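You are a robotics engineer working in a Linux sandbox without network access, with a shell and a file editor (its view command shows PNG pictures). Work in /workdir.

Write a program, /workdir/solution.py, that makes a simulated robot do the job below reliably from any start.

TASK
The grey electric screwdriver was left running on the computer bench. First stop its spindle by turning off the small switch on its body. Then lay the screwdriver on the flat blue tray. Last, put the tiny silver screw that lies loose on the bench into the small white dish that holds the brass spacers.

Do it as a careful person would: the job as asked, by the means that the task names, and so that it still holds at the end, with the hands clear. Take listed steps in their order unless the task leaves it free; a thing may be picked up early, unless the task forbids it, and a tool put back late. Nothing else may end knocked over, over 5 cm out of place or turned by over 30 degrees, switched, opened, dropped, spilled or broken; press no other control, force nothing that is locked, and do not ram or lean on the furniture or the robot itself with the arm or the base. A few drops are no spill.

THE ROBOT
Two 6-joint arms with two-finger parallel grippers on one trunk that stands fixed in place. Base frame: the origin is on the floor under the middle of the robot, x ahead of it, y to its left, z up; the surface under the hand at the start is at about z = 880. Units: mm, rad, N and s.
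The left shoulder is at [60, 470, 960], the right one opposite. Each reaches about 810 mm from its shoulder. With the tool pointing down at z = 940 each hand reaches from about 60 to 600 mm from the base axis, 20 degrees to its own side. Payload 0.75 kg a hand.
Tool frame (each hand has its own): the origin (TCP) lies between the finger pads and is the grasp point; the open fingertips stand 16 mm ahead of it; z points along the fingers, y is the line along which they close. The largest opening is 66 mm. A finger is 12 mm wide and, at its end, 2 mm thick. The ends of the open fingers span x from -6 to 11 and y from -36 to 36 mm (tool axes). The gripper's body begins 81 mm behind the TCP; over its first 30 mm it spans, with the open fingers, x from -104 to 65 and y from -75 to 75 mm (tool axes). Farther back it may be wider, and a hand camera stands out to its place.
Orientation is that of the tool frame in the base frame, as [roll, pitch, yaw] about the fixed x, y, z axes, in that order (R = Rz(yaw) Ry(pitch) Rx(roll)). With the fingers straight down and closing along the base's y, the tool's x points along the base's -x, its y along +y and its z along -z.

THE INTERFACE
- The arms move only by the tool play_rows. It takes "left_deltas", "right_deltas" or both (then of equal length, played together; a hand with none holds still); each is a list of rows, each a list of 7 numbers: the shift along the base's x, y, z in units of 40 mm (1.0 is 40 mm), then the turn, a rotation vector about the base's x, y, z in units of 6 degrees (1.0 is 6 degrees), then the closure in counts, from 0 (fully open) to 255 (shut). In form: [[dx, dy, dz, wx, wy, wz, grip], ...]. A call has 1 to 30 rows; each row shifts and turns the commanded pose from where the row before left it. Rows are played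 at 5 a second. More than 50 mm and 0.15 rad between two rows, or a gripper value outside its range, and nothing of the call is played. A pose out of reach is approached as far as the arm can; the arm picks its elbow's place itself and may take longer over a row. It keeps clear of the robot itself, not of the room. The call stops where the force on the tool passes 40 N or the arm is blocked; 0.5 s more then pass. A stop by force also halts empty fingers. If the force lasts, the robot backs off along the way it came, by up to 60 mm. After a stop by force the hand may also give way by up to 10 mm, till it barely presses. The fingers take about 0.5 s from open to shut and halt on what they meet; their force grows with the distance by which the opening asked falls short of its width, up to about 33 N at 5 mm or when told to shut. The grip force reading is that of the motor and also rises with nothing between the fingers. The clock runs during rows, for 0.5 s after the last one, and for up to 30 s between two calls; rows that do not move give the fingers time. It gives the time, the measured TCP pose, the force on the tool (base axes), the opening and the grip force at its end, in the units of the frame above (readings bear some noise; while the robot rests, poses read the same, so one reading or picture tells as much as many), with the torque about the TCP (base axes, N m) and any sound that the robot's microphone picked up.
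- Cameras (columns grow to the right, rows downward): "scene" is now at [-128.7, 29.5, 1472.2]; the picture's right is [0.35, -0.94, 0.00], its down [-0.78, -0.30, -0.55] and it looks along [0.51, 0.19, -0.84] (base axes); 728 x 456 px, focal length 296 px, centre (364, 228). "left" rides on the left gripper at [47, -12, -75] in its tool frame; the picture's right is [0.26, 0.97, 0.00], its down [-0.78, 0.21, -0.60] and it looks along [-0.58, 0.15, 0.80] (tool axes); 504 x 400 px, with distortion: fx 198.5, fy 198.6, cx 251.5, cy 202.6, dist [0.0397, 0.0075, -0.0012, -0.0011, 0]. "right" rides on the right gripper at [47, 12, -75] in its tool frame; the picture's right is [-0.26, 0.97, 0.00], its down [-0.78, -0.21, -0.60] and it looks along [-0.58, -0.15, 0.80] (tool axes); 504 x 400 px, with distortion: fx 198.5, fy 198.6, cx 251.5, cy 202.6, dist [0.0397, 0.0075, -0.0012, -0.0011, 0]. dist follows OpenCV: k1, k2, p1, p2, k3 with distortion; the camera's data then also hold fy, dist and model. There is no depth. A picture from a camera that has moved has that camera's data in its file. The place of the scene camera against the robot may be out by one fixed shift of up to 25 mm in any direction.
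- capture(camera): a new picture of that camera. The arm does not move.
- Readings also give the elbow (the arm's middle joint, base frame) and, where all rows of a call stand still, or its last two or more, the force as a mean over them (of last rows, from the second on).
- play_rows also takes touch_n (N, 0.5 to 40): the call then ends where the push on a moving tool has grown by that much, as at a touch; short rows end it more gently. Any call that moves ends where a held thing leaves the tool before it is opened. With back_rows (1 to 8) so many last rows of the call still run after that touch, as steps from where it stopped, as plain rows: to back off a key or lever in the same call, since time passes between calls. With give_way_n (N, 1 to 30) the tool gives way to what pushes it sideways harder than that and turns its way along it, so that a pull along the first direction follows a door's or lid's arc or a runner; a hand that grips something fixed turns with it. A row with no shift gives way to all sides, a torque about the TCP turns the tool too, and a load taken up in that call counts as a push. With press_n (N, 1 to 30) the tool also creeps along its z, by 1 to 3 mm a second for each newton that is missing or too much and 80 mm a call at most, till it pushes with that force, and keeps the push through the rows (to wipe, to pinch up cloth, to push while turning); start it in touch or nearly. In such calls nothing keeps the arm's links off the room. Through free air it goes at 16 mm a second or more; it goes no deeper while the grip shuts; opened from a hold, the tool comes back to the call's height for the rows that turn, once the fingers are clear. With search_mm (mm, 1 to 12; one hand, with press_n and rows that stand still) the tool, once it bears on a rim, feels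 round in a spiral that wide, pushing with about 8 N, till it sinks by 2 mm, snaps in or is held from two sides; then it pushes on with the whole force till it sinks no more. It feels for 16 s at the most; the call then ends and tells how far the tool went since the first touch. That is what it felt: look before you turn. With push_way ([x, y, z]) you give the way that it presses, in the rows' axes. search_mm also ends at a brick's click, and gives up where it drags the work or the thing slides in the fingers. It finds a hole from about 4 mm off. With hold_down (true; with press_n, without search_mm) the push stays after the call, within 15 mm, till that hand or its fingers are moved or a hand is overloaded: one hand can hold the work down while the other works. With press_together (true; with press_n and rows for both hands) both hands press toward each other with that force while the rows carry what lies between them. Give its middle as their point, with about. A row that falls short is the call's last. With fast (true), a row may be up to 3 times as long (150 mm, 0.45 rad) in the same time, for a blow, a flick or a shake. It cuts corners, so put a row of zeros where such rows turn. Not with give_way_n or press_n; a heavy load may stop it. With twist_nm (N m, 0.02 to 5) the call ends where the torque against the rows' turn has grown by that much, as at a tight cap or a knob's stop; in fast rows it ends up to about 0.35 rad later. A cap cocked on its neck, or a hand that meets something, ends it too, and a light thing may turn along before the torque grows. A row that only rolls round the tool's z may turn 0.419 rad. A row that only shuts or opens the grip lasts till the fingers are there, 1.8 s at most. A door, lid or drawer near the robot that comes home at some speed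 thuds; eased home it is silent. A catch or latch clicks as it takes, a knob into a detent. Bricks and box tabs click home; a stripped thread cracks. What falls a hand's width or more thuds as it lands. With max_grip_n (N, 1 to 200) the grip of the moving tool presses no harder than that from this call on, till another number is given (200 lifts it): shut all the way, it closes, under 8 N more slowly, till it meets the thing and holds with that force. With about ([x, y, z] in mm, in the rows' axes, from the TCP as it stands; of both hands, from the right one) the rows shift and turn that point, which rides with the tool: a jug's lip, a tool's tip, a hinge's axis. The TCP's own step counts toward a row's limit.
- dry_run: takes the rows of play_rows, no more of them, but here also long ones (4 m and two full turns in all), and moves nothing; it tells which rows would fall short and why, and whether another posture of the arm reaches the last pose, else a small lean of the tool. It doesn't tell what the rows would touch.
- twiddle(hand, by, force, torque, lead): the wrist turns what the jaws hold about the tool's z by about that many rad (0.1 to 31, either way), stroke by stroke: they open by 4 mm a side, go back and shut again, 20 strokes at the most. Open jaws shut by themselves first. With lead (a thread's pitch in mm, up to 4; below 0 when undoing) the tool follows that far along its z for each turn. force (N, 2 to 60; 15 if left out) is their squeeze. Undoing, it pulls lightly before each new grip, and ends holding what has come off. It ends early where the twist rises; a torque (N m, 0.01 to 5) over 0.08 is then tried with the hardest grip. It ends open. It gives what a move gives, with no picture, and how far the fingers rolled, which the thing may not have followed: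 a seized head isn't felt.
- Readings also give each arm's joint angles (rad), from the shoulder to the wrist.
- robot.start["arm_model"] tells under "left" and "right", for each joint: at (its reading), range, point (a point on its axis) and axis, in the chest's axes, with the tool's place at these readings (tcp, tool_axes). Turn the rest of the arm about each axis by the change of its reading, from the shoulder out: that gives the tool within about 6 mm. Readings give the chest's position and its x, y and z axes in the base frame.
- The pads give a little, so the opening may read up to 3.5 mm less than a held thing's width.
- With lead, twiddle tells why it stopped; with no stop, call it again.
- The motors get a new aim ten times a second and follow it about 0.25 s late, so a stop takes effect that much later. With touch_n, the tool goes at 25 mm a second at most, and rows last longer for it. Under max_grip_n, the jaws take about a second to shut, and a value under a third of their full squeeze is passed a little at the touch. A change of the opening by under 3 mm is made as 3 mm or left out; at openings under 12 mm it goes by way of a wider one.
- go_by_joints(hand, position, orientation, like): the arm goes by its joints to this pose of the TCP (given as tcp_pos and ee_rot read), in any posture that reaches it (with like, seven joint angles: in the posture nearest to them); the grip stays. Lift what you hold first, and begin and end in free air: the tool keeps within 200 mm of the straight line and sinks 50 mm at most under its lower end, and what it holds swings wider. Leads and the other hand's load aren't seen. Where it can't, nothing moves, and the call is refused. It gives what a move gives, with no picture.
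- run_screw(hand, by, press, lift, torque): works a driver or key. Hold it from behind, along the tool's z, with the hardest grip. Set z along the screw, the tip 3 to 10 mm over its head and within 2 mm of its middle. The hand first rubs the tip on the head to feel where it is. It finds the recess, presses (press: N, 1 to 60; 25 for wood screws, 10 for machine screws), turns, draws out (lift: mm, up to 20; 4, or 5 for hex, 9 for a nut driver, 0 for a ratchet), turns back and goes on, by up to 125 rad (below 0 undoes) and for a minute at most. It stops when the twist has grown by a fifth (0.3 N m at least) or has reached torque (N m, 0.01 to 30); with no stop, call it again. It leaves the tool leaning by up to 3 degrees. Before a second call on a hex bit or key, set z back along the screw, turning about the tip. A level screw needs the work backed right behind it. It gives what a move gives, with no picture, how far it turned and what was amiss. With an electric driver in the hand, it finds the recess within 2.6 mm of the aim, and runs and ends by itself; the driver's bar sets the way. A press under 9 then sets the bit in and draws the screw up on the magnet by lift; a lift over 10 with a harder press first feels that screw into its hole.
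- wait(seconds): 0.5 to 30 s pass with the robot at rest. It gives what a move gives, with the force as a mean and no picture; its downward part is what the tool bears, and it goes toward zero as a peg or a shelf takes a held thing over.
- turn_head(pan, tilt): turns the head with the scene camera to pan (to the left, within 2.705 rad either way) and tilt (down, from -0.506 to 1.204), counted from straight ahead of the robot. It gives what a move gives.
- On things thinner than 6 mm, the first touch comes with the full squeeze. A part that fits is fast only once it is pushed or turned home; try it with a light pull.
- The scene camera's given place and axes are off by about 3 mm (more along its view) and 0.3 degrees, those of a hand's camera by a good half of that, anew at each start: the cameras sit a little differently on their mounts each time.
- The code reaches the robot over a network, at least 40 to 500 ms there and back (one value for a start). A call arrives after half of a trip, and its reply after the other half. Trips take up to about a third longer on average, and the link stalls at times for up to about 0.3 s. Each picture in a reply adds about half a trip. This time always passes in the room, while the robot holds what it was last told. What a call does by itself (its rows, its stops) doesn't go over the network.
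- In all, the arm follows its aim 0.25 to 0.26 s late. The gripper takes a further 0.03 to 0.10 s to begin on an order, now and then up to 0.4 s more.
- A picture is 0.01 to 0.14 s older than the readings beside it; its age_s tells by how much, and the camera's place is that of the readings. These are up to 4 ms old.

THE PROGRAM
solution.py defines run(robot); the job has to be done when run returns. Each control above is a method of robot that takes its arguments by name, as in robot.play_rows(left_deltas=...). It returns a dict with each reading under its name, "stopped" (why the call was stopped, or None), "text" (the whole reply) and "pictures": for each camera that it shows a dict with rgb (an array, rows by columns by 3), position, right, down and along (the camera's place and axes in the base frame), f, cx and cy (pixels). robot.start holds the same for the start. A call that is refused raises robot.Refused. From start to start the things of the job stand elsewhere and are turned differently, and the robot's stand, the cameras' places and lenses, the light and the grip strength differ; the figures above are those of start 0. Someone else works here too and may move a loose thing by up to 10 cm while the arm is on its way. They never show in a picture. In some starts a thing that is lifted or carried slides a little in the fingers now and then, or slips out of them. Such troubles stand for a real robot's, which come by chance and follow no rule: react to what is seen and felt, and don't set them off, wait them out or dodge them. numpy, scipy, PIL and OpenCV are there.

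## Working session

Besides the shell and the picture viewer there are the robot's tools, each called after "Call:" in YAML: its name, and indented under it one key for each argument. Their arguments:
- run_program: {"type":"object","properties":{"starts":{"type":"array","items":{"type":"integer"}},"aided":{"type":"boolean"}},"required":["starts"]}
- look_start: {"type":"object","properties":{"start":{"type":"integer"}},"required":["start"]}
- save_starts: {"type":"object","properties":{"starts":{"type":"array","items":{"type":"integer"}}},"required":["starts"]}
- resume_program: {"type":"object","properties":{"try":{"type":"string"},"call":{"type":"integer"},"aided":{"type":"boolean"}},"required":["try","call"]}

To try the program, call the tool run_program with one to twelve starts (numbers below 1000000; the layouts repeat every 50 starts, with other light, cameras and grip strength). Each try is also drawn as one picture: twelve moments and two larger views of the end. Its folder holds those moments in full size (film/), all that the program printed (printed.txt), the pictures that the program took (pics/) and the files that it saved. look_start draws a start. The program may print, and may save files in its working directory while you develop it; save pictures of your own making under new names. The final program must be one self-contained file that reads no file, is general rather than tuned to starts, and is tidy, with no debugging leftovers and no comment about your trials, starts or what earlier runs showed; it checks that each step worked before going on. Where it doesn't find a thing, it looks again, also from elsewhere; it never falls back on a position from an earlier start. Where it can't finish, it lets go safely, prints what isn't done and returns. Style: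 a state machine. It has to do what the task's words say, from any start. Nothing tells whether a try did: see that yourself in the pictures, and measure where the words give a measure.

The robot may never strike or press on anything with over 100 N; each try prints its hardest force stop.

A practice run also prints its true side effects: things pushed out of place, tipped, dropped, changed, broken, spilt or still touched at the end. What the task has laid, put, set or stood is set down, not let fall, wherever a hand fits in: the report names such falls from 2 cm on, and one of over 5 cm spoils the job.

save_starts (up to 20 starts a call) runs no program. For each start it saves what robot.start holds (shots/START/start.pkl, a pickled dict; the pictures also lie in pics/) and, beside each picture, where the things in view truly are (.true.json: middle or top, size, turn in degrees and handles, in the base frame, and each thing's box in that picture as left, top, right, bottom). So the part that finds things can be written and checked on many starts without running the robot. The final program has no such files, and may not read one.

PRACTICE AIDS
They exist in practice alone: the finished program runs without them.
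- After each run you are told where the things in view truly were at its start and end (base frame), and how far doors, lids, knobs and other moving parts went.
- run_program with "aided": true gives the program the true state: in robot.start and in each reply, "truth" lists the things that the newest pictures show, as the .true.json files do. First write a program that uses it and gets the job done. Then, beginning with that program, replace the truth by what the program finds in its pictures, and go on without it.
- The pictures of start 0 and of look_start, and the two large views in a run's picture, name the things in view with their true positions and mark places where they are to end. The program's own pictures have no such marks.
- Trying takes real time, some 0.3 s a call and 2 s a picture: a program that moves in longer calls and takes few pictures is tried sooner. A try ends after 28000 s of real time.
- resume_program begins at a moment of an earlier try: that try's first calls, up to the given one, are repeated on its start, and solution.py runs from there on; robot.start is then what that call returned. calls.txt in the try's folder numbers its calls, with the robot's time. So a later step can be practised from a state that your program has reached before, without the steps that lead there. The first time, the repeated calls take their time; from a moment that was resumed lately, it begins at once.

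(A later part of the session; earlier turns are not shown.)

View /workdir/runs/020_start0/film.png

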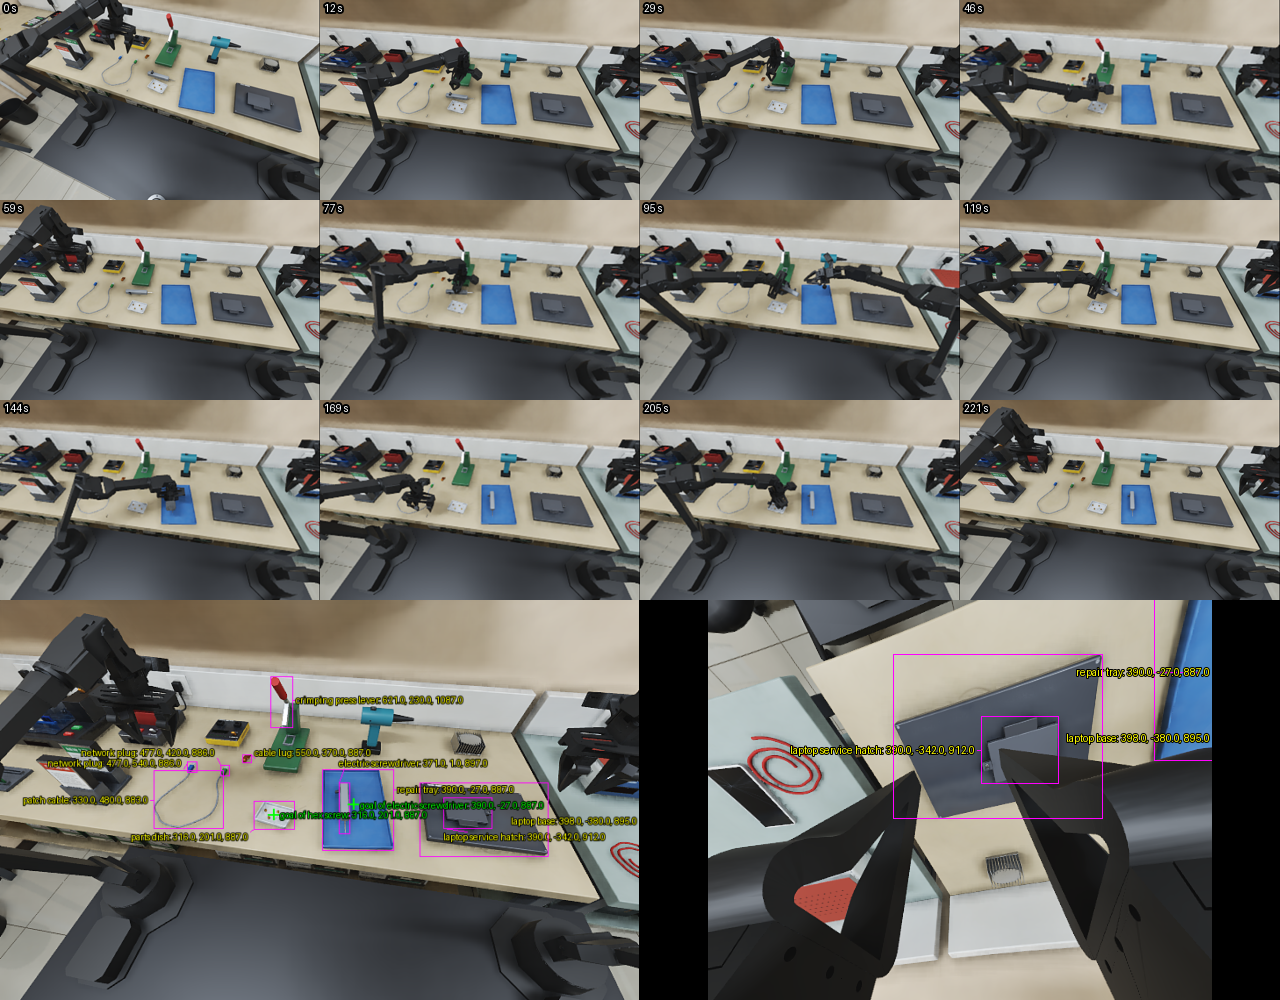

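```bash
cd /workdir && cat src/z_debug.py && wc -l src/*.py && cat src/a_vision.py
```

```text
# ======== development only
import pickle as _pickle, traceback as _tb
np.set_printoptions(precision=1, suppress=True, linewidth=200, legacy='1.25')
_LOG = []; _CALLS = []; _P = [None]
class _Proxy:
    def __init__(s, r): s.r = r; s.start = r.start; s.Refused = r.Refused; s.last = r.start; s.n = 0; s.truth = {}
    def __getattr__(s, name):
        def f(**k):
            out = getattr(s.r, name)(**k); s.n += 1
            stack = [f.name for f in _tb.extract_stack()[::-1] if f.name not in ('f', 'look', 'call', 'play')]
            if name == 'capture':
                c = k['camera']
                for t in out.get('truth') or []: s.truth[t['name']] = t
                _LOG.append(dict(tag='/'.join(stack[:2]), n=s.n, side=c, fits=[], pic=out['pictures'][c], truth=out.get('truth'), read={k: v for k, v in s.last.items() if k not in ('truth', 'pictures', 'arm_model')}))
            else:
                s.last = out; _CALLS.append((s.n, name, stack[:3], k, {a: b for a, b in out.items() if a not in ('truth', 'pictures', 'arm_model', 'text')}))
                if out.get('heard'): print('   heard', out['heard'], 'call', s.n)
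                if out.get('stopped'): print('   stopped', out['stopped'][:90], 'call', s.n)
                for side in ('left', 'right'):
                    if side + '_deltas' in k:
                        rows = np.array(k[side + '_deltas'])
                        with open('moves.txt', 'a') as fh:
                            fh.write('%d %s %s cmd %s rows %d pos %s F %s open %.1f\n' % (s.n, '/'.join(stack[:2]), side[0], rows[:, :3].sum(0) * 40, len(rows), np.array(out[side + '_tcp_pos']), np.array(out[side + '_force']).round().astype(int), out[side + '_opening']))
            return out
        return f
MODE = "all"; TD = []
MODES = {(282, 353, 1130, 300, -470, 1158): 'tip0+', (317, 321, 1130, 300, -470, 1158): 'tip0-', (283, 308, 1130, 301, -470, 1159): 'tip1+', (287, 337, 1159, 301, -470, 1158): 'tip1-', (381, 368, 1130, 286, -53, 1128): 'tip0+', (309, 283, 1170, 301, -470, 1159): 'tip0-'}
_match = match
def match(view, thing, guess, spread, reach=0, about=(0, 0, 0)):
    r = _match(view, thing, guess, spread, reach, about); fit.info = round(float(r[0]), 2)
    if _LOG: _LOG[-1]['fits'].append(dict(thing=(thing.height, thing.patches, thing.solids), cam=view.camera.pos, guess=(guess.pos, guess.rot), spread=spread, reach=reach, about=about, last=(r[1].pos, r[1].rot), info=fit.info))
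    return r
_run = run
def run(robot):
    _P[0] = p = _Proxy(robot)
    global MODE
    for key, mode in MODES.items():
        if abs(np.r_[p.start['left_tcp_pos'], p.start['right_tcp_pos']] - key).max() < 1.5: MODE = mode; print('MODE', mode)
    try: _run(p)
    finally:
        print('calls', p.n, 'pics', len(_LOG), 'clock', p.last['clock'])
        _pickle.dump(_LOG, open('log.pkl', 'wb')); _pickle.dump(({a: b for a, b in p.start.items() if a != 'pictures'}, _CALLS), open('calls.pkl', 'wb'))
import builtins as _b
def print(*a):
    line = ' '.join(map(str, a))
    with open('dbg.txt', 'a') as f: f.write(line + '\n')
    if not line.startswith(('   ', 'STATE')): _b.print(line[:110])
  396 src/a_vision.py
  159 src/b_arm.py
  177 src/c_plan.py
  405 src/d_job.py
   49 src/z_debug.py
 1186 total
"""Switch the electric screwdriver off, lay it on the blue tray, put the loose screw in the dish.

The scene camera finds the things; a hand's own camera then fits a thing's outline, which gives
its pose relative to the fingers whatever the arm's readings are off by. Lengths are in mm.
"""
import cv2
import numpy as np
from scipy.spatial.transform import Rotation

BENCH = 880.0
WORK_AREA = (120.0, 680.0, -480.0, 520.0)      # x from, x to, y from, y to
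WRIST = 200.0                                   # from the TCP back to the wrist
UP = np.array([0.0, 0.0, 1.0])
EVERY_WAY = np.radians(np.arange(0, 360, 5))


# ---------------------------------------------------------------- geometry

def turn(vector):
    return Rotation.from_rotvec(vector).as_matrix()


def turn_vector(matrix):
    return Rotation.from_matrix(matrix).as_rotvec()


def wrap(angle):
    return (angle + np.pi) % (2 * np.pi) - np.pi


def heading(angle):
    return np.array([np.cos(angle), np.sin(angle), 0.0])


def flat_distance(a, b):
    return np.linalg.norm(np.asarray(a)[..., :2] - np.asarray(b)[..., :2], axis=-1)


def ramp(value, zero, one):
    return np.clip((value - zero) / (one - zero), 0, 1).astype(np.float32)


class Pose:
    """A rigid pose; called with points of its own frame, it gives them in the outer frame."""

    def __init__(self, pos, rot=np.eye(3)):
        self.pos, self.rot = np.array(pos, float), rot

    @classmethod
    def level(cls, pos, yaw):
        return cls(pos, turn(yaw * UP))

    def __call__(self, points):
        return np.asarray(points, float) @ self.rot.T + self.pos

    def __matmul__(self, inner):
        return Pose(self(inner.pos), self.rot @ inner.rot)

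    def inverse(self):
        return Pose(-self.pos @ self.rot, self.rot.T)

    def shifted(self, shift):
        return Pose(self.pos + shift, self.rot)

    @property
    def yaw(self):
        return np.arctan2(self.rot[1, 0], self.rot[0, 0])

    @property
    def tilt(self):
        return np.arccos(np.clip(self.rot[2, 2], -1, 1))


def rolled(angle):
    return Pose([0, 0, 0], turn([angle, 0, 0]))


def rounded_box(low, high, radius):
    """Points whose convex hull is a box with rounded edges."""
    middle, half = np.add(low, high) / 2, np.subtract(high, low) / 2 - radius
    steps = np.linspace(0, np.pi / 2, 5)
    octant = np.array([np.cos(b) * heading(a) + np.sin(b) * UP for a in steps for b in steps])
    signs = [np.array([i, j, k]) for i in (-1, 1) for j in (-1, 1) for k in (-1, 1)]
    return np.vstack([middle + sign * (half + radius * octant) for sign in signs])


# ---------------------------------------------------------------- the things

class Thing:
    """patches: (colour, weight, x from, x to, y from, y to), its look from above.
    solids: (colour, points), the convex parts that make its outline; later ones hide earlier ones."""

    def __init__(self, height, patches, solids):
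        self.height, self.patches, self.solids = height, patches, solids


def surround(colour, weight, x0, x1, half, gap):
    """Patches all round a rectangle."""
    far = gap + 10
    return [(colour, weight / 3, x0, x1, half + gap, half + far),
            (colour, weight / 3, x0, x1, -half - far, -half - gap),
            (colour, weight / 6, x1 + gap, x1 + far, -half, half),
            (colour, weight / 6, x0 - far, x0 - gap, -half, half)]


# The screwdriver's x points to its bit. Its toggle leans to +y when on and to -y when off.
BODY = rounded_box([-92.5, -12.8, -12.8], [50, 12.8, 12.8], 6.3)
PLATE = rounded_box([-69, -11, 12.5], [-55, 11, 14], 0.2)
TOGGLE = rounded_box([-4.3, -3.5, 0], [4.3, 3.5, 16], 1.7)
TOGGLE_ON, TOGGLE_OFF = (Pose([-62, 0, 12.7], turn([lean, 0, 0])) for lean in (-0.49, 0.49))
END_FOR_END = Pose.level([-42.5, 0, 0], np.pi)
SIDES = (0.0, np.pi / 2, -np.pi / 2)            # it lies upright, or has rolled onto either side


def driver_model(side=0.0, off=False):
    """The screwdriver in a level frame, rolled about its axis by side."""
    toggle = ("dark", (rolled(side) @ (TOGGLE_OFF if off else TOGGLE_ON))(TOGGLE))
    patches = [("grey", 0.8, -45, 48, -9, 9), ("grey", 0.2, -90, -78, -9, 9), ("dark", 0.6, -68, -56, -8, 8),
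               ("dark", -0.6, -45, 48, -8, 8), *surround("grey", -1, -92, 50, 13, 12)]
    return Thing(26, patches, [toggle, ("grey", BODY)] if side else [("grey", BODY), ("dark", PLATE), toggle])


TRAY = Thing(14, [("blue", 1, -145, 145, -90, 90), *surround("blue", -1, -150, 150, 95, 4)],
             [("blue", rounded_box([-150, -95, -7], [150, 95, 7], 2))])
DISH = Thing(14, [("white", 1, -48, 48, -33, 33), *surround("white", -1, -50, 50, 35, 6)],
             [("white", rounded_box([-50, -35, -7], [50, 35, 7], 2))])
DISH_FLOOR = -3.0                               # in the dish's own frame
SCREW_AXIS = 2.5                                # above what it lies on
FINGER = np.array([[x, 33 + y, 16] for x in (-1.5, 8.1) for y in (0.2, 2.4)]
                  + [[x, 33 + y, -8] for x in (-6.3, 13.7) for y in (0.6, 9.4)])
OPEN_FINGERS = Thing(0, [], [("dark", FINGER), ("dark", FINGER * [1, -1, 1])])
TIP = np.array([3.3, 0.0, 16.0])                # the middle between the fingertips, in the tool's frame


# ---------------------------------------------------------------- seeing

class View:
    """A picture with its camera. Colours are judged against the bench top, whatever the light."""

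    def __init__(self, picture, shift=0.0):
        axes = np.array([picture["right"], picture["down"], picture["along"]], float).T
        self.camera = Pose(np.add(picture["position"], shift), Rotation.from_matrix(axes).as_matrix())
        self.focal = np.array([picture["f"], picture.get("fy", picture["f"])])
        self.centre = np.array([picture["cx"], picture["cy"]])
        self.distortion = picture.get("dist", np.zeros(5))
        self.rgb = np.asarray(picture["rgb"], np.float32)
        red, green, blue = cv2.split(np.log(cv2.GaussianBlur(self.rgb, (0, 0), 0.7) + 6))
        light, cold, lush = (red + green + blue) / 3, blue - red, green - (red + blue) / 2
        bright = light > np.percentile(light, 90) - 0.6
        bench = bright & (abs(cold + 0.25) < 0.25) & (abs(lush - 0.04) < 0.08)
        bench = bench if bench.sum() > 500 else bright
        bench &= abs(cold - np.percentile(cold[bench], 40)) < 0.09
        self.light, self.cold, self.lush = light, cold, lush = [
            channel - np.median(channel[bench]) for channel in (light, cold, lush)]
        neutral = ramp(cold, 0.8, 0.55) * ramp(lush, 0.12, 0.04)
        self.colour = {
            "grey": neutral * ramp(cold, 0.0, 0.24) * ramp(light, -1.5, -1.1),
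            "white": neutral * ramp(cold, 0.0, 0.24) * ramp(light, -0.9, -0.3),
            "blue": ramp(cold, 0.25, 0.8) * ramp(light, -1.6, -1.2),
            "dark": ramp(light, 0.1, -1.3),
            "black": ramp(light, -1.1, -1.5),
            "brass": ramp(cold, -0.3, -0.6) * ramp(light, -1.2, -0.9),
            "bench": ramp(abs(cold + 0.03), 0.2, 0.13) * ramp(abs(lush), 0.09, 0.06) * ramp(light, -0.9, -0.7)}
        window = int(np.clip(13 * self.focal[0] / (self.camera.pos[2] - BENCH), 6, 30)) * 2 + 1
        lighter, colder = (channel - self.background(channel, window) for channel in (light, cold))
        _, labels, stats, _ = cv2.connectedComponentsWithStats((light < -1.0).astype(np.uint8))
        robot = (labels > 0) & (stats[labels, cv2.CC_STAT_AREA] > 1500)
        speck = ramp(np.hypot(lighter / 0.14, colder / 0.06), 0.7, 2.0)
        self.colour["robot"] = cv2.dilate(robot.astype(np.float32), np.ones((7, 7)))
        self.colour["speck"] = speck = speck * (1 - self.colour["robot"])
        self.colour["steel"] = speck * ramp(colder, -0.08, 0.02) * ramp(cold, 0.7, 0.5) * ramp(abs(lush), 0.2, 0.12)

    @staticmethod
    def background(channel, window):
        return cv2.medianBlur(np.clip(channel * 100 + 150.5, 0, 255).astype(np.uint8), window) / np.float32(100) - 1.5

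    def project(self, points):
        local = self.camera.inverse()(points)
        depth = np.maximum(local[..., 2], 1e-3)
        x, y = np.clip(local[..., 0] / depth, -3, 3), np.clip(local[..., 1] / depth, -3, 3)
        k1, k2, p1, p2 = self.distortion[:4]
        r2 = x * x + y * y
        gain = 1 + k1 * r2 + k2 * r2 * r2
        bent = [x * gain + 2 * p1 * x * y + p2 * (r2 + 2 * x * x),
                y * gain + 2 * p2 * x * y + p1 * (r2 + 2 * y * y)]
        return np.stack(bent, -1) * self.focal + self.centre

    @staticmethod
    def sample(image, pixels, outside=0.0):
        pixels = np.asarray(pixels, np.float32)
        rows = pixels.reshape(-1, pixels.shape[-2], 2)
        values = cv2.remap(image, rows[..., 0], rows[..., 1], cv2.INTER_LINEAR, borderValue=outside)
        return values.reshape(pixels.shape[:-1] + image.shape[2:])

    def hide(self, thing, pose):
        """Keep a thing that is known from being taken for the screwdriver."""
        pixels = silhouette(self, thing.solids[0][1], pose)[1]
        cv2.fillConvexPoly(self.colour["grey"], pixels.round().astype(np.int32), 0.0)

    def at(self, colour, points, outside=0.0):
        """How much of a colour is seen at these points of the room."""
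        return self.sample(self.colour[colour], self.project(points), outside)


def grid(area, z, step):
    x, y = np.meshgrid(np.arange(area[0], area[1], step), np.arange(area[2], area[3], step), indexing="ij")
    return np.stack([x, y, np.full_like(x, z)], -1)


def around(point, reach):
    return point[0] - reach, point[0] + reach, point[1] - reach, point[1] + reach


def search(view, thing, area=WORK_AREA, yaws=EVERY_WAY):
    """The pose on the bench that best matches the thing's look from above, or None."""
    step = np.abs([patch[2:] for patch in thing.patches]).max() / 40
    points = grid(area, BENCH + 0.7 * thing.height, step)
    maps = {colour: view.at(colour, points) for colour in {patch[0] for patch in thing.patches}}
    offsets = grid((-50, 51, -50, 51), 0.0, 1.0) * step
    best_score, best = 0.5, None
    for yaw in yaws:
        x, y, _ = np.moveaxis(offsets @ turn(yaw * UP), -1, 0)
        kernels = dict.fromkeys(maps, 0)
        for colour, weight, x0, x1, y0, y1 in thing.patches:
            patch = (x >= x0) & (x <= x1) & (y >= y0) & (y <= y1)
            kernels[colour] = kernels[colour] + weight * patch / patch.sum()
        score = sum(cv2.filter2D(maps[colour], -1, kernels[colour], borderType=cv2.BORDER_CONSTANT)
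                    for colour in maps)
        if score.max() > best_score:
            best_score = score.max()
            best = Pose.level(points.reshape(-1, 3)[score.argmax()] - 0.2 * thing.height * UP, yaw)
    return best


def clutter(view, points):
    """Where these points show anything but bare bench top."""
    return (view.at("speck", points) > 0.5) | (view.at("bench", points) < 0.3)


def find_screws(view, area, floor=BENCH, step=0.6):
    """Screw-sized steel specks on the bench, likeliest first, as (score, pose with x towards the head)."""
    points = grid(area, floor + SCREW_AXIS, step)
    marked, steel, bench = clutter(view, points).astype(np.uint8), view.at("steel", points), view.at("bench", points)
    half = round(17 / step)
    lengthy = np.zeros_like(marked)
    for yaw in EVERY_WAY[:36:2]:
        end = np.round(half * heading(yaw)[:2]).astype(int)
        line = cv2.line(np.zeros((2 * half + 1,) * 2, np.uint8), half - end, half + end, 1)
        lengthy |= cv2.morphologyEx(marked, cv2.MORPH_OPEN, line | line[::-1, ::-1])
    specks = marked & ~cv2.dilate(lengthy, np.ones((3, 3))) & (steel > 0.3)
    count, labels = cv2.connectedComponents(cv2.morphologyEx(specks, cv2.MORPH_CLOSE, np.ones((3, 3))))
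    found = []
    for label in np.flatnonzero(np.bincount(labels.ravel()) * step ** 2 > 22)[1:]:
        blob = points[labels == label]
        centroid = blob.mean(0)
        axis = np.linalg.svd(blob - centroid, full_matrices=False)[2][0]
        pose = Pose.level(centroid, np.arctan2(axis[1], axis[0]))
        local = pose.inverse()(blob)
        (length, width, _), middle = np.ptp(local, axis=0) + step, (local[:, 0].max() + local[:, 0].min()) / 2
        ring = abs(flat_distance(points, centroid) - 17) < 4
        score = (steel[labels == label].mean() * ramp(bench[ring].mean(), 0.3, 0.85)
                 * np.exp(-((length - 20) / 9) ** 2 - ((width - 8) / 7) ** 2))
        if score > 0.15:
            found.append((score, pose @ Pose.level([middle, 0, 0], np.pi * (middle > 0))))
    return sorted(found, key=lambda entry: -entry[0])


def steel_in_dish(view, dish):
    """The area of fine detail on the dish's floor that is neither brass nor robot."""
    step = 0.5
    local = grid((-50, 50, -35, 35), DISH_FLOOR + SCREW_AXIS, step)
    light, kernel = view.sample(view.light, view.project(dish(local))), np.ones((11, 11))
    detail = cv2.morphologyEx(light, cv2.MORPH_CLOSE, kernel) - cv2.morphologyEx(light, cv2.MORPH_OPEN, kernel)
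    other = np.maximum(view.at("brass", dish(local)), view.at("robot", dish(local), 1.0))
    floor = (abs(local[..., :2]) < [41, 26]).all(-1) & (cv2.dilate(other, np.ones((15, 15))) < 0.3)
    _, labels = cv2.connectedComponents((floor & (detail > 0.11)).astype(np.uint8))
    return np.bincount(labels.ravel())[1:].max(initial=0) * step ** 2


def silhouette(view, solid, pose):
    """Points on a convex solid's outline (in its own frame), their pixels and outward normals."""
    local = (view.camera.inverse() @ pose)(solid)
    towards = (local / np.linalg.norm(local, axis=1)[:, None]).mean(0)
    local = local @ turn(np.cross(UP, towards / np.linalg.norm(towards)))
    depth = np.maximum(local[:, 2], 5)
    pixels = local[:, :2] / depth[:, None] * view.focal
    hull = cv2.convexHull(pixels.astype(np.float32), returnPoints=False)[:, 0]
    hull = np.r_[hull, hull[0]]
    way = np.r_[0, np.cumsum(np.linalg.norm(np.diff(pixels[hull], axis=0), axis=1))]
    stops = np.linspace(0, way[-1], int(np.clip(way[-1] / 3, 16, 400)), endpoint=False)
    weighted = np.stack([np.interp(stops, way, column / depth[hull]) for column in solid[hull].T], 1)
    points = weighted / np.interp(stops, way, 1 / depth[hull])[:, None]
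    pixels = view.project(pose(points))
    along = np.roll(pixels, -1, 0) - np.roll(pixels, 1, 0)
    return points, pixels, along[:, ::-1] * [1, -1] / (np.linalg.norm(along, axis=1)[:, None] + 1e-9)


def outline(view, thing, pose):
    """Per solid: its colour and the part of its silhouette that the thing's other solids leave free."""
    parts = [silhouette(view, solid, pose) for _, solid in thing.solids]
    for index, (points, pixels, normals) in enumerate(parts):
        free = np.ones(len(points), bool)
        for other in set(range(1, len(parts))) - {index}:
            cover = parts[other][1].astype(np.float32)
            free &= np.array([cv2.pointPolygonTest(cover, tuple(pixel), True) < -1.5 for pixel in pixels])
        if free.any():
            yield thing.solids[index][0], points[free], pixels[free], normals[free]


def find_edges(view, colour, pixels, normals, reach):
    """Per outline point: the pixel where the colour ends, whether that is clear, whether it is in view."""
    offsets = np.arange(-reach - 2, reach + 2.1, 0.5)
    rays = pixels[:, None] + offsets[:, None] * normals[:, None]
    profile = view.sample(view.colour[colour], rays, np.nan)
    windows = np.lib.stride_tricks.sliding_window_view(profile, 9, axis=1)
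    fall, offsets = np.nan_to_num(windows @ [1, 1, 1, 1, 0, -1, -1, -1, -1] / 4), offsets[4:-4]
    peak = np.clip(np.argmax(fall * (1 - 0.35 * (offsets / reach) ** 2), 1), 1, len(offsets) - 2)
    before, top, after = (fall[np.arange(len(peak)), peak + k] for k in (-1, 0, 1))
    offset = offsets[peak] + 0.25 * np.clip((before - after) / np.minimum(before - 2 * top + after, -1e-6), -2, 2)
    edge = pixels + normals * offset[:, None]
    in_view = view.sample(view.colour["black"], edge + 2.5 * normals, 1.0) < 0.5
    return edge, (top > 0.15) & in_view, in_view


def match(view, thing, guess, spread, reach=0, about=(0, 0, 0)):
    """Fit the thing's outline to the picture: (the share of it that agrees, its pose).

    spread: how far the guess may be off along and round its own axes (round the point about);
    reach: how many pixels to search first.
    """
    def moved(change):
        rot = turn(change[3:])
        return guess @ Pose(about + change[:3] - rot @ about, rot)

    stiffness = 1 / np.array(spread, float) ** 2
    change = np.zeros(6)
    if reach:
        slope = (view.project(guess(about + np.eye(3))) - view.project(guess(about))).T
        slides = grid(around((0, 0), reach), 0, 2.0)[..., :2].reshape(-1, 2)
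        shifts = spread[:3] * (slides @ np.linalg.pinv(slope * spread[:3]).T)
        score, seen = np.zeros((2, len(shifts)))
        for colour, points, _, normals in outline(view, thing, guess):
            soft = cv2.GaussianBlur(view.colour[colour], (0, 0), 1.5)
            pixels = view.project(guess(points + shifts[:, None]))
            inner, outer = (view.sample(soft, pixels + side * normals, np.nan) for side in (-3, 3))
            score, seen = score + np.nansum(inner - outer, 1), seen + np.isfinite(inner - outer).sum(1)
        change[:3] = shifts[np.argmax(score / (seen + seen.max() / 2 + 1))]
    for width in (10, 8, 6, 4, 3, 3):
        parts = [(points, normals, *find_edges(view, colour, pixels, normals, width))
                 for colour, points, pixels, normals in outline(view, thing, moved(change))]
        points, normals, edges, clear, in_view = (np.concatenate(column) for column in zip(*parts))
        if clear.sum() < 20:
            return 0.0, guess

        def misfit(trial):
            return ((view.project(moved(trial)(points[clear])) - edges[clear]) * normals[clear]).sum(1)

        for _ in range(3):
            error = misfit(change)
            slope = np.stack([(misfit(change + d) - error) / d.sum() for d in np.diag([0.01] * 3 + [1e-4] * 3)], 1)
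            weight = 0.25 / (1 + (4 * error / width) ** 2)
            normal = slope.T @ (weight[:, None] * slope) + np.diag(stiffness)
            change = change - np.linalg.solve(normal, slope.T @ (weight * error) + stiffness * change)
    return (abs(misfit(change)) < 1.2).sum() / in_view.sum(), moved(change)


def fit(*arguments, least=0.6):
    """The matched pose, or None where too little of the outline agrees."""
    agreement, pose = match(*arguments)
    return pose if agreement > least else None


def edge_share(view, pixels, normals):
    """The share of these outline points at which the picture has an edge."""
    profile = view.sample(view.light, pixels[:, None] + np.arange(-4.0, 4.1)[:, None] * normals[:, None])
    return ramp(abs(profile[:, 2:] - profile[:, :-2]).max(1), 0.05, 0.2).mean()


def toggle_lean(view, driver):
    """Above zero where the toggle's outline shows on its on side, below zero where on its off side."""
    on, off = (edge_share(view, *silhouette(view, toggle(TOGGLE), driver)[1:]) for toggle in (TOGGLE_ON, TOGGLE_OFF))
    return on - off


def identify_driver(view, rough, off):
    """(side, pose) of the screwdriver that lies roughly here, either way round, or None; its switch tells which."""
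    options = []
    for guess in (rough, rough @ END_FOR_END):
        for side in SIDES:
            model = driver_model(side, off)
            agreement, pose = match(view, model, guess, (15, 15, 10, 0.06, 0.06, 0.08), 20)
            switch = [edge_share(view, *part[2:]) for part in outline(view, model, pose) if part[0] == "dark"]
            TD.append("%.2f+%.2f" % (agreement, np.mean(switch or [0])))  # DBG
            if agreement > 0.55 and switch:
                options.append((agreement + np.mean(switch) + 0.1 * (side == 0), side, pose))
    return max(options, key=lambda option: option[0])[1:] if options else None
```

```bash
cd /workdir && cat src/b_arm.py src/c_plan.py
```

```text
# ---------------------------------------------------------------- the arms

class Trouble(Exception):
    """A step did not go as planned; the job takes stock and goes on from there."""


def hand_pose(pos, yaw, lean=(0.0, 0.0)):
    """Fingers down, camera on the side away from yaw; the hand then leans by the flat vector lean."""
    return Pose(pos, turn([-lean[1], lean[0], 0]) @ turn(yaw * UP) @ np.diag([-1.0, 1.0, -1.0]))


def tips_at(pos, yaw, lean=(0.0, 0.0)):
    return hand_pose(pos, yaw, lean) @ Pose(-TIP)


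def yaw_and_lean(rot):
    back = -rot[:, 2]
    lean = back[:2] / np.sinc(np.arccos(np.clip(back[2], -1, 1)) / np.pi)
    upright = turn([lean[1], -lean[0], 0]) @ rot
    return np.arctan2(-upright[1, 0], -upright[0, 0]), lean


def backed(pose, distance):
    """The hand's pose drawn back along its fingers."""
    return pose.shifted(-distance * pose.rot[:, 2])


class Rig:
    """The robot, its latest readings and the number of clicks that it has heard."""

    def __init__(self, robot):
        self.robot, self.readings, self.clicks = robot, robot.start, 0

    def call(self, control, **arguments):
        try:
            self.readings = getattr(self.robot, control)(**arguments)
        except self.robot.Refused as refusal:
            raise Trouble(f"a move was refused: {refusal}")
        self.clicks += "click" in str(self.readings.get("heard"))
        return self.readings["stopped"]

    def look(self, camera, shift=0.0):
        return View(self.robot.capture(camera=camera)["pictures"][camera], shift)


class Arm:
    """One arm. Its joints are soft, so every move is reckoned from where the hand has got to."""

    def __init__(self, rig, side):
        self.rig, self.side, self.closure = rig, side, 0.0
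        outward = 1 if side == "left" else -1
        self.shoulder = np.add(rig.readings["chest position"], [60, 470 * outward, 0])
        self.rest = hand_pose([280, 420 * outward, BENCH + 270], 0.0)
        self.square_yaw = -0.26 * outward           # the hand's picture then lies square to the bench
        fingers = fit(View(rig.readings["pictures"][side]), OPEN_FINGERS, self.pose, (3, 3, 3, 1e-3, 1e-3, 1e-3), 12)
        self.mount_error = fingers.inverse()(self.pose.pos) if fingers else np.zeros(3)

    @property
    def pose(self):
        readings = self.rig.readings
        return Pose(readings[self.side + "_tcp_pos"],
                    Rotation.from_euler("xyz", readings[self.side + "_ee_rot"]).as_matrix())

    @property
    def opening(self):
        return self.rig.readings[self.side + "_opening"]

    @property
    def push(self):
        return self.rig.readings[self.side + "_force"][2]

    def look(self):
        return self.rig.look(self.side, self.pose.rot @ self.mount_error)

    def bearing(self, points):
        away = points - self.shoulder
        return np.arctan2(away[..., 1], away[..., 0])

    def strain(self, pos, rot):
        """How awkward it is to have the TCP at pos (one point or many); infinite out of reach."""
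        wrist = pos - WRIST * rot[:, 2]
        stretch = np.linalg.norm(wrist - self.shoulder, axis=-1)
        roll = abs(wrap(yaw_and_lean(rot)[0] - self.bearing(wrist)))
        cost = (np.maximum(stretch - 530, 0) / 20) ** 2 + np.maximum(roll - 2.4, 0) * 3
        return np.where((stretch < 580) & (stretch > 250) & (roll < 2.95), cost, np.inf)

    def play(self, shifts, turns=None, **options):
        turns = np.zeros_like(shifts) if turns is None else turns
        rows = np.c_[np.divide(shifts, 40), np.degrees(turns) / 6, np.full(len(shifts), self.closure)]
        for first in range(0, len(rows), 30):
            stopped = self.rig.call("play_rows", **{self.side + "_deltas": rows[first:first + 30].tolist()}, **options)
            if stopped:
                raise Trouble(f"the {self.side} arm stopped: {stopped}")

    def move(self, goal, within=None, stride=30.0):
        """Go straight to the pose; then, if asked, creep on till within so many mm or resting on something."""
        ends = []
        for pose in (self.pose, goal):
            yaw, lean = yaw_and_lean(pose.rot)
            bearing = self.bearing(backed(pose, WRIST).pos)
            ends.append(np.r_[pose.pos, bearing + wrap(yaw - bearing), lean])
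        way = ends[1] - ends[0]
        count = int(max(np.linalg.norm(way[:3]) / stride, (abs(way[3]) + np.linalg.norm(way[4:])) / 0.13)) + 1
        path = [hand_pose(at[:3], at[3], at[4:]) for at in np.linspace(*ends, count + 1)]
        self.play(np.diff([pose.pos for pose in path], axis=0),
                  [turn_vector(after.rot @ before.rot.T) for before, after in zip(path, path[1:])])
        for _ in range(10 if within else 0):
            error = goal.pos - self.pose.pos
            if np.linalg.norm(error) < within or error[2] < 0 and self.push > 15:
                break
            if np.linalg.norm(error) > 35:
                raise Trouble(f"the {self.side} arm fell short")
            self.play([error])

    def lift(self, height, within=None):
        self.move(self.pose.shifted(height * UP), within, stride=15)

    def take_up_slack(self):
        """Rise a little: the joints then bear the arm from below, and it does not dip when it next draws in."""
        self.lift(6, within=3)

    def set_jaws(self, opening):
        self.closure = 255 * (1 - opening / 66)
        self.play(np.zeros((1, 3)))

    def touch_down(self, goal):
        """Sink towards the pose in small steps until the hand stops following, then ease off to a bare touch."""
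        self.move(goal.shifted(14 * UP), stride=10)
        friction = self.push
        for _ in range(30):
            start = self.pose.pos
            self.play([[*np.clip(0.6 * (goal.pos - start)[:2], -1.5, 1.5), -2]])
            sunk = start[2] - self.pose.pos[2]
            TD.append("%.1f/%.0f" % (self.pose.pos[2] - goal.pos[2], self.push))  # DBG
            if sunk > 1.2:
                friction = max(friction, self.push)
            elif self.push > min(friction + (5 if sunk < 0.35 else 14), 26):
                break
        else:
            raise Trouble(f"the {self.side} hand found no surface")
        self.ease_off(friction)
        print("   down", " ".join(TD[-5:]), self.pose.pos - goal.pos, self.push); TD.clear()  # DBG

    def ease_off(self, push):
        for _ in range(6):
            if self.push > push:
                self.play([1.5 * UP])

    def let_go(self, opening):
        self.set_jaws(opening)
        self.lift(45)

    def park(self):
        if np.linalg.norm(self.pose.pos - self.rest.pos) > 25:
            if self.pose.pos[2] < BENCH + 100:
                self.move(backed(self.pose, min(BENCH + 120 - self.pose.pos[2], 80)), stride=20)
            self.move(self.rest, stride=40)


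# ---------------------------------------------------------------- planning for the screwdriver

GRIP_POINT = np.array([-20.0, 0.0, 7.0])        # the TCP on the screwdriver, near its middle of mass
FOOTPRINT = np.array([[x, y, 0] for x in (-92, 50) for y in (-13, 13)] + [[93, 0, 0]], float)
SPINE = np.array([[x, 0, 0] for x in range(-80, 81, 20)], float)
ROLLS = (0.0, -0.15, 0.15, -0.3, 0.3)
SWITCH_GRIPS = [hand_pose(GRIP_POINT, 0.0, (pitch, 0)) for pitch in (0.25, 0.12, 0.0)]
CARRY_GRIPS = [hand_pose(GRIP_POINT, yaw, (pitch, 0))
               for yaw in (0.0, np.pi) for pitch in (0.0, 0.2, -0.2, 0.4, -0.4, 0.6, -0.6)]
PUSH = hand_pose([-66, -4, 34.5], 0.0, (-0.98, 0))      # the other hand, its fingers astride the toggle
WATCH = PUSH.shifted([-22, 0, 24])
CLEARANCE = 40.0                                # under what is carried


def grip_cost(arm, spots, rot, grip, roll):
    """The cost of holding the screwdriver so, with its origin at the spots and turned by rot."""
    hand = Pose([0, 0, 0], rot) @ rolled(roll) @ grip
    pitch = np.linalg.norm(yaw_and_lean(grip.rot)[1])
    return arm.strain(spots + hand.pos, hand.rot) + 20 * roll ** 2 + 25 * max(pitch - 0.25, 0) ** 2


def cheapest(options):
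    """Of (cost, ...) options, the cheapest that can be done, or None."""
    best = min(filter(None, options), key=lambda option: option[0], default=None)
    return best if best and np.isfinite(best[0]) else None


def plan_lay(arm, grip, tray):
    """(cost, the screwdriver's pose) for laying it well inside the tray, or None."""
    spots = grid((-120, 121, -60, 61), 0.0, 10.0).reshape(-1, 3)
    reach = np.vstack([FOOTPRINT, [[x, y, 0] for x in (-62, GRIP_POINT[0]) for y in (-22, 22)]])
    options = []
    for yaw in EVERY_WAY[::3]:
        corners = spots[:, None] + reach @ turn(yaw * UP).T
        margin = (np.array([146, 91]) - abs(corners[..., :2])).min((1, 2))
        if margin.max() < 14:
            continue
        places, rot = tray(spots[margin >= 14]) + 10 * UP, tray.rot @ turn(yaw * UP)
        overhang = np.maximum(tray.pos[0] - 30 - (places + rot @ GRIP_POINT)[:, 0], 0)
        tightness = ((np.maximum(45 - margin[margin >= 14], 0) / 15) ** 2 + (overhang / 10) ** 2
                     + flat_distance(places, tray.pos) / 200)
        twist = 0.3 * abs(wrap(yaw_and_lean(rot @ grip.rot)[0] - yaw_and_lean(arm.pose.rot)[0]))
        for roll in ROLLS:
            cost = grip_cost(arm, places, rot, grip, roll) + tightness + twist
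            options.append((cost.min(), Pose(places[cost.argmin()], rot) @ rolled(roll)))
    return cheapest(options)


def plan_pick(arms, grips, driver, failed, then=lambda arm, grip: (0,)):
    """(cost, arm, grip, roll) for taking the screwdriver so that the next step can be done, or None.

    Earlier grips are preferred, and so are those that are not among the failed (arm, grip).
    """
    options = []
    for arm in arms:
        for rank, grip in enumerate(grips):
            pick = cheapest([(grip_cost(arm, driver.pos, driver.rot, grip, roll), roll) for roll in ROLLS])
            sequel = pick and then(arm, grip)
            if sequel:
                cost = pick[0] + sequel[0] + 2 * rank / len(grips) + failed.count((arm, grip))
                options.append((cost, arm, grip, pick[1]))
    return cheapest(options)


def plan_showing(holder, pusher, grip, side, free):
    """(cost, the screwdriver's pose) for holding its rear end towards the other arm, or None.

    Where it is held on its side, the two hands share that roll, and need more room below.
    """
    held = holder.pose @ grip.inverse()
    spots = grid((260, 421, -300, 301), BENCH + 13 + CLEARANCE + 25 * abs(side), 16.0).reshape(-1, 3)
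    wrist = rolled(side)(backed(PUSH, WRIST).pos)
    options = []
    for yaw in EVERY_WAY:
        rot, facing = turn(yaw * UP) @ rolled(-side / 2).rot, spots[abs(wrap(pusher.bearing(spots) - yaw)) < 0.1]
        if len(facing):
            stretch = np.linalg.norm(facing + rot @ wrist - pusher.shoulder, axis=1)
            cost = (grip_cost(holder, facing, rot, grip, 0.0) + ((stretch - 525) / 25) ** 2
                    + np.maximum(35 - free.room(facing, rot), 0) / 10 + flat_distance(facing, held.pos) / 100)
            options.append((cost.min(), Pose(facing[cost.argmin()], rot)))
    return cheapest(options)


def plan_pass(holder, grip, takers, free):
    """(cost, the screwdriver's pose) on bare bench where one of the (cost, arm, grip) can take it, or None."""
    spots = grid((240, 481, -300, 401), BENCH + 13, 12.0).reshape(-1, 3)
    options = []
    for yaw in EVERY_WAY[::2]:
        rot = turn(yaw * UP)
        room = free.room(spots, rot)
        taking = [cost + grip_cost(arm, spots, rot, new_grip, 0.0) for cost, arm, new_grip in takers]
        cost = (grip_cost(holder, spots, rot, grip, 0.0) + np.min(taking, 0, initial=np.inf)
                + np.where(room > 28, np.maximum(55 - room, 0) / 6, np.inf) + flat_distance(spots, holder.pose.pos) / 200)
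        options.append((cost.min(), Pose(spots[cost.argmin()], rot)))
    return cheapest(options)


class FreeSpace:
    """How far each place is from anything but bare bench top, once the screwdriver is lifted."""
    STEP = 4.0

    def __init__(self, view, driver, tray, dish):
        points = grid(WORK_AREA, BENCH, self.STEP)
        bare = (view.at("bench", points) > 0.5) | (abs(driver.inverse()(points)[..., :2]) < [120, 40]).all(-1)
        specks = [(pose, (10, 6)) for _, pose in find_screws(view, WORK_AREA, step=1.2)]
        for pose, half in [(tray, (150, 95)), (dish, (50, 35))] + specks:
            bare &= (abs(pose.inverse()(points)[..., :2]) > half).any(-1)
        self.corner = points[0, 0, :2]
        self.distance = cv2.distanceTransform(bare.astype(np.uint8), cv2.DIST_L2, 5) * self.STEP

    def room(self, spots, rot):
        """The least room round the screwdriver's axis at each of these spots."""
        cells = ((spots[:, None] + SPINE @ rot.T)[..., :2] - self.corner) / self.STEP
        return View.sample(self.distance, cells[..., ::-1]).min(1)


# ---------------------------------------------------------------- planning for the screw

HEAD_GRIP = 4.0                                 # from the screw's middle towards its head
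PINCHES = [tips_at([0, 0, -SCREW_AXIS], yaw, (pitch, 0)) for pitch in (0.0, 0.15, -0.15, 0.3, -0.3, 0.45, -0.45)
           for yaw in (0.0, np.pi)]
LOOKOUTS = [np.array([x, y, BENCH + 115.0]) for y in (240, 420, 60, -120, -300) for x in (245, 335, 425)]


def plan_reach(arm, point, yaw):
    """(cost, the hand's pose) for having the fingertips at the point, as upright as the reach allows, or None."""
    poses = [(lean, tips_at(point, yaw, -lean * heading(arm.bearing(point)))) for lean in np.arange(0, 0.7, 0.05)]
    return cheapest([(arm.strain(pose.pos, pose.rot) + 12 * lean ** 2, pose) for lean, pose in poses])


def plan_pinch(arm, screw):
    """(cost, the hand's pose on the screw) with the fingers on either side of it, or None."""
    options = []
    for pinch in PINCHES:
        for roll in (0.0, -0.1, 0.1, -0.2, 0.2):
            hand = screw @ rolled(roll) @ pinch
            yaw, lean = yaw_and_lean(hand.rot)
            twist = abs(wrap(yaw - yaw_and_lean(arm.pose.rot)[0]))
            cost = arm.strain(hand.pos, hand.rot) + 20 * lean @ lean + 60 * roll ** 2 + 0.5 * twist
            options.append((cost, rolled(roll) @ pinch))
    return cheapest(options)


def plan_gap(view, screw):
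    """(cost, the fingers' shift on the screw, their opening) that keeps them off its neighbours."""
    options = []
    for opening in (24, 20, 16):
        swept = grid((-8, 8.1, -opening / 2 - 6, opening / 2 + 6.1), 0.0, 1.0)
        for along in (HEAD_GRIP, HEAD_GRIP - 2, HEAD_GRIP - 4, HEAD_GRIP - 6):
            for aside in (0, -2, 2):
                points = swept + [along, aside, 0]
                crowd = (clutter(view, screw(points)) & (abs(points[..., 1]) > 6)).mean()
                cost = 100 * crowd + (HEAD_GRIP - along) / 2 + (24 - opening + 2 * abs(aside)) / 4
                options.append((cost, np.array([along, aside, 0]), opening))
    return cheapest(options)


def plan_drop(arm, view, dish):
    """(cost, the hand's pose on the dish) for setting the screw down clear of the spacers and the wall."""
    step = 1.0
    floor = grid((-50, 50.1, -35, 35.1), 0.0, step)
    free = (view.at("brass", dish(floor)) < 0.5) & (view.at("robot", dish(floor), 1.0) < 0.5)
    free &= (abs(floor[..., :2]) < [48, 33]).all(-1)
    room = cv2.distanceTransform(free.astype(np.uint8), cv2.DIST_L2, 5) * step
    spots = grid((-36, 37, -22, 23), DISH_FLOOR, 2.0).reshape(-1, 3)
    footprint = np.array([[x, y, 0] for x in (-5, 0, 5) for y in (-10, 0, 10)] + [[-13, 0, 0], [13, 0, 0]])
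    options = []
    for twist in np.arange(-0.75, 0.8, 0.25):
        plan = plan_reach(arm, dish.pos, arm.bearing(dish.pos) + twist)
        if plan:
            rot = dish.rot.T @ plan[1].rot
            cells = ((spots[:, None] + footprint @ rot.T)[..., :2] - floor[0, 0, :2]) / step
            least = View.sample(room, cells[..., ::-1]).min(1) - flat_distance(spots, [0, 0]) / 20
            options.append((abs(twist) - least.max(), Pose(spots[least.argmax()], rot) @ Pose(-TIP)))
    return cheapest(options)
```

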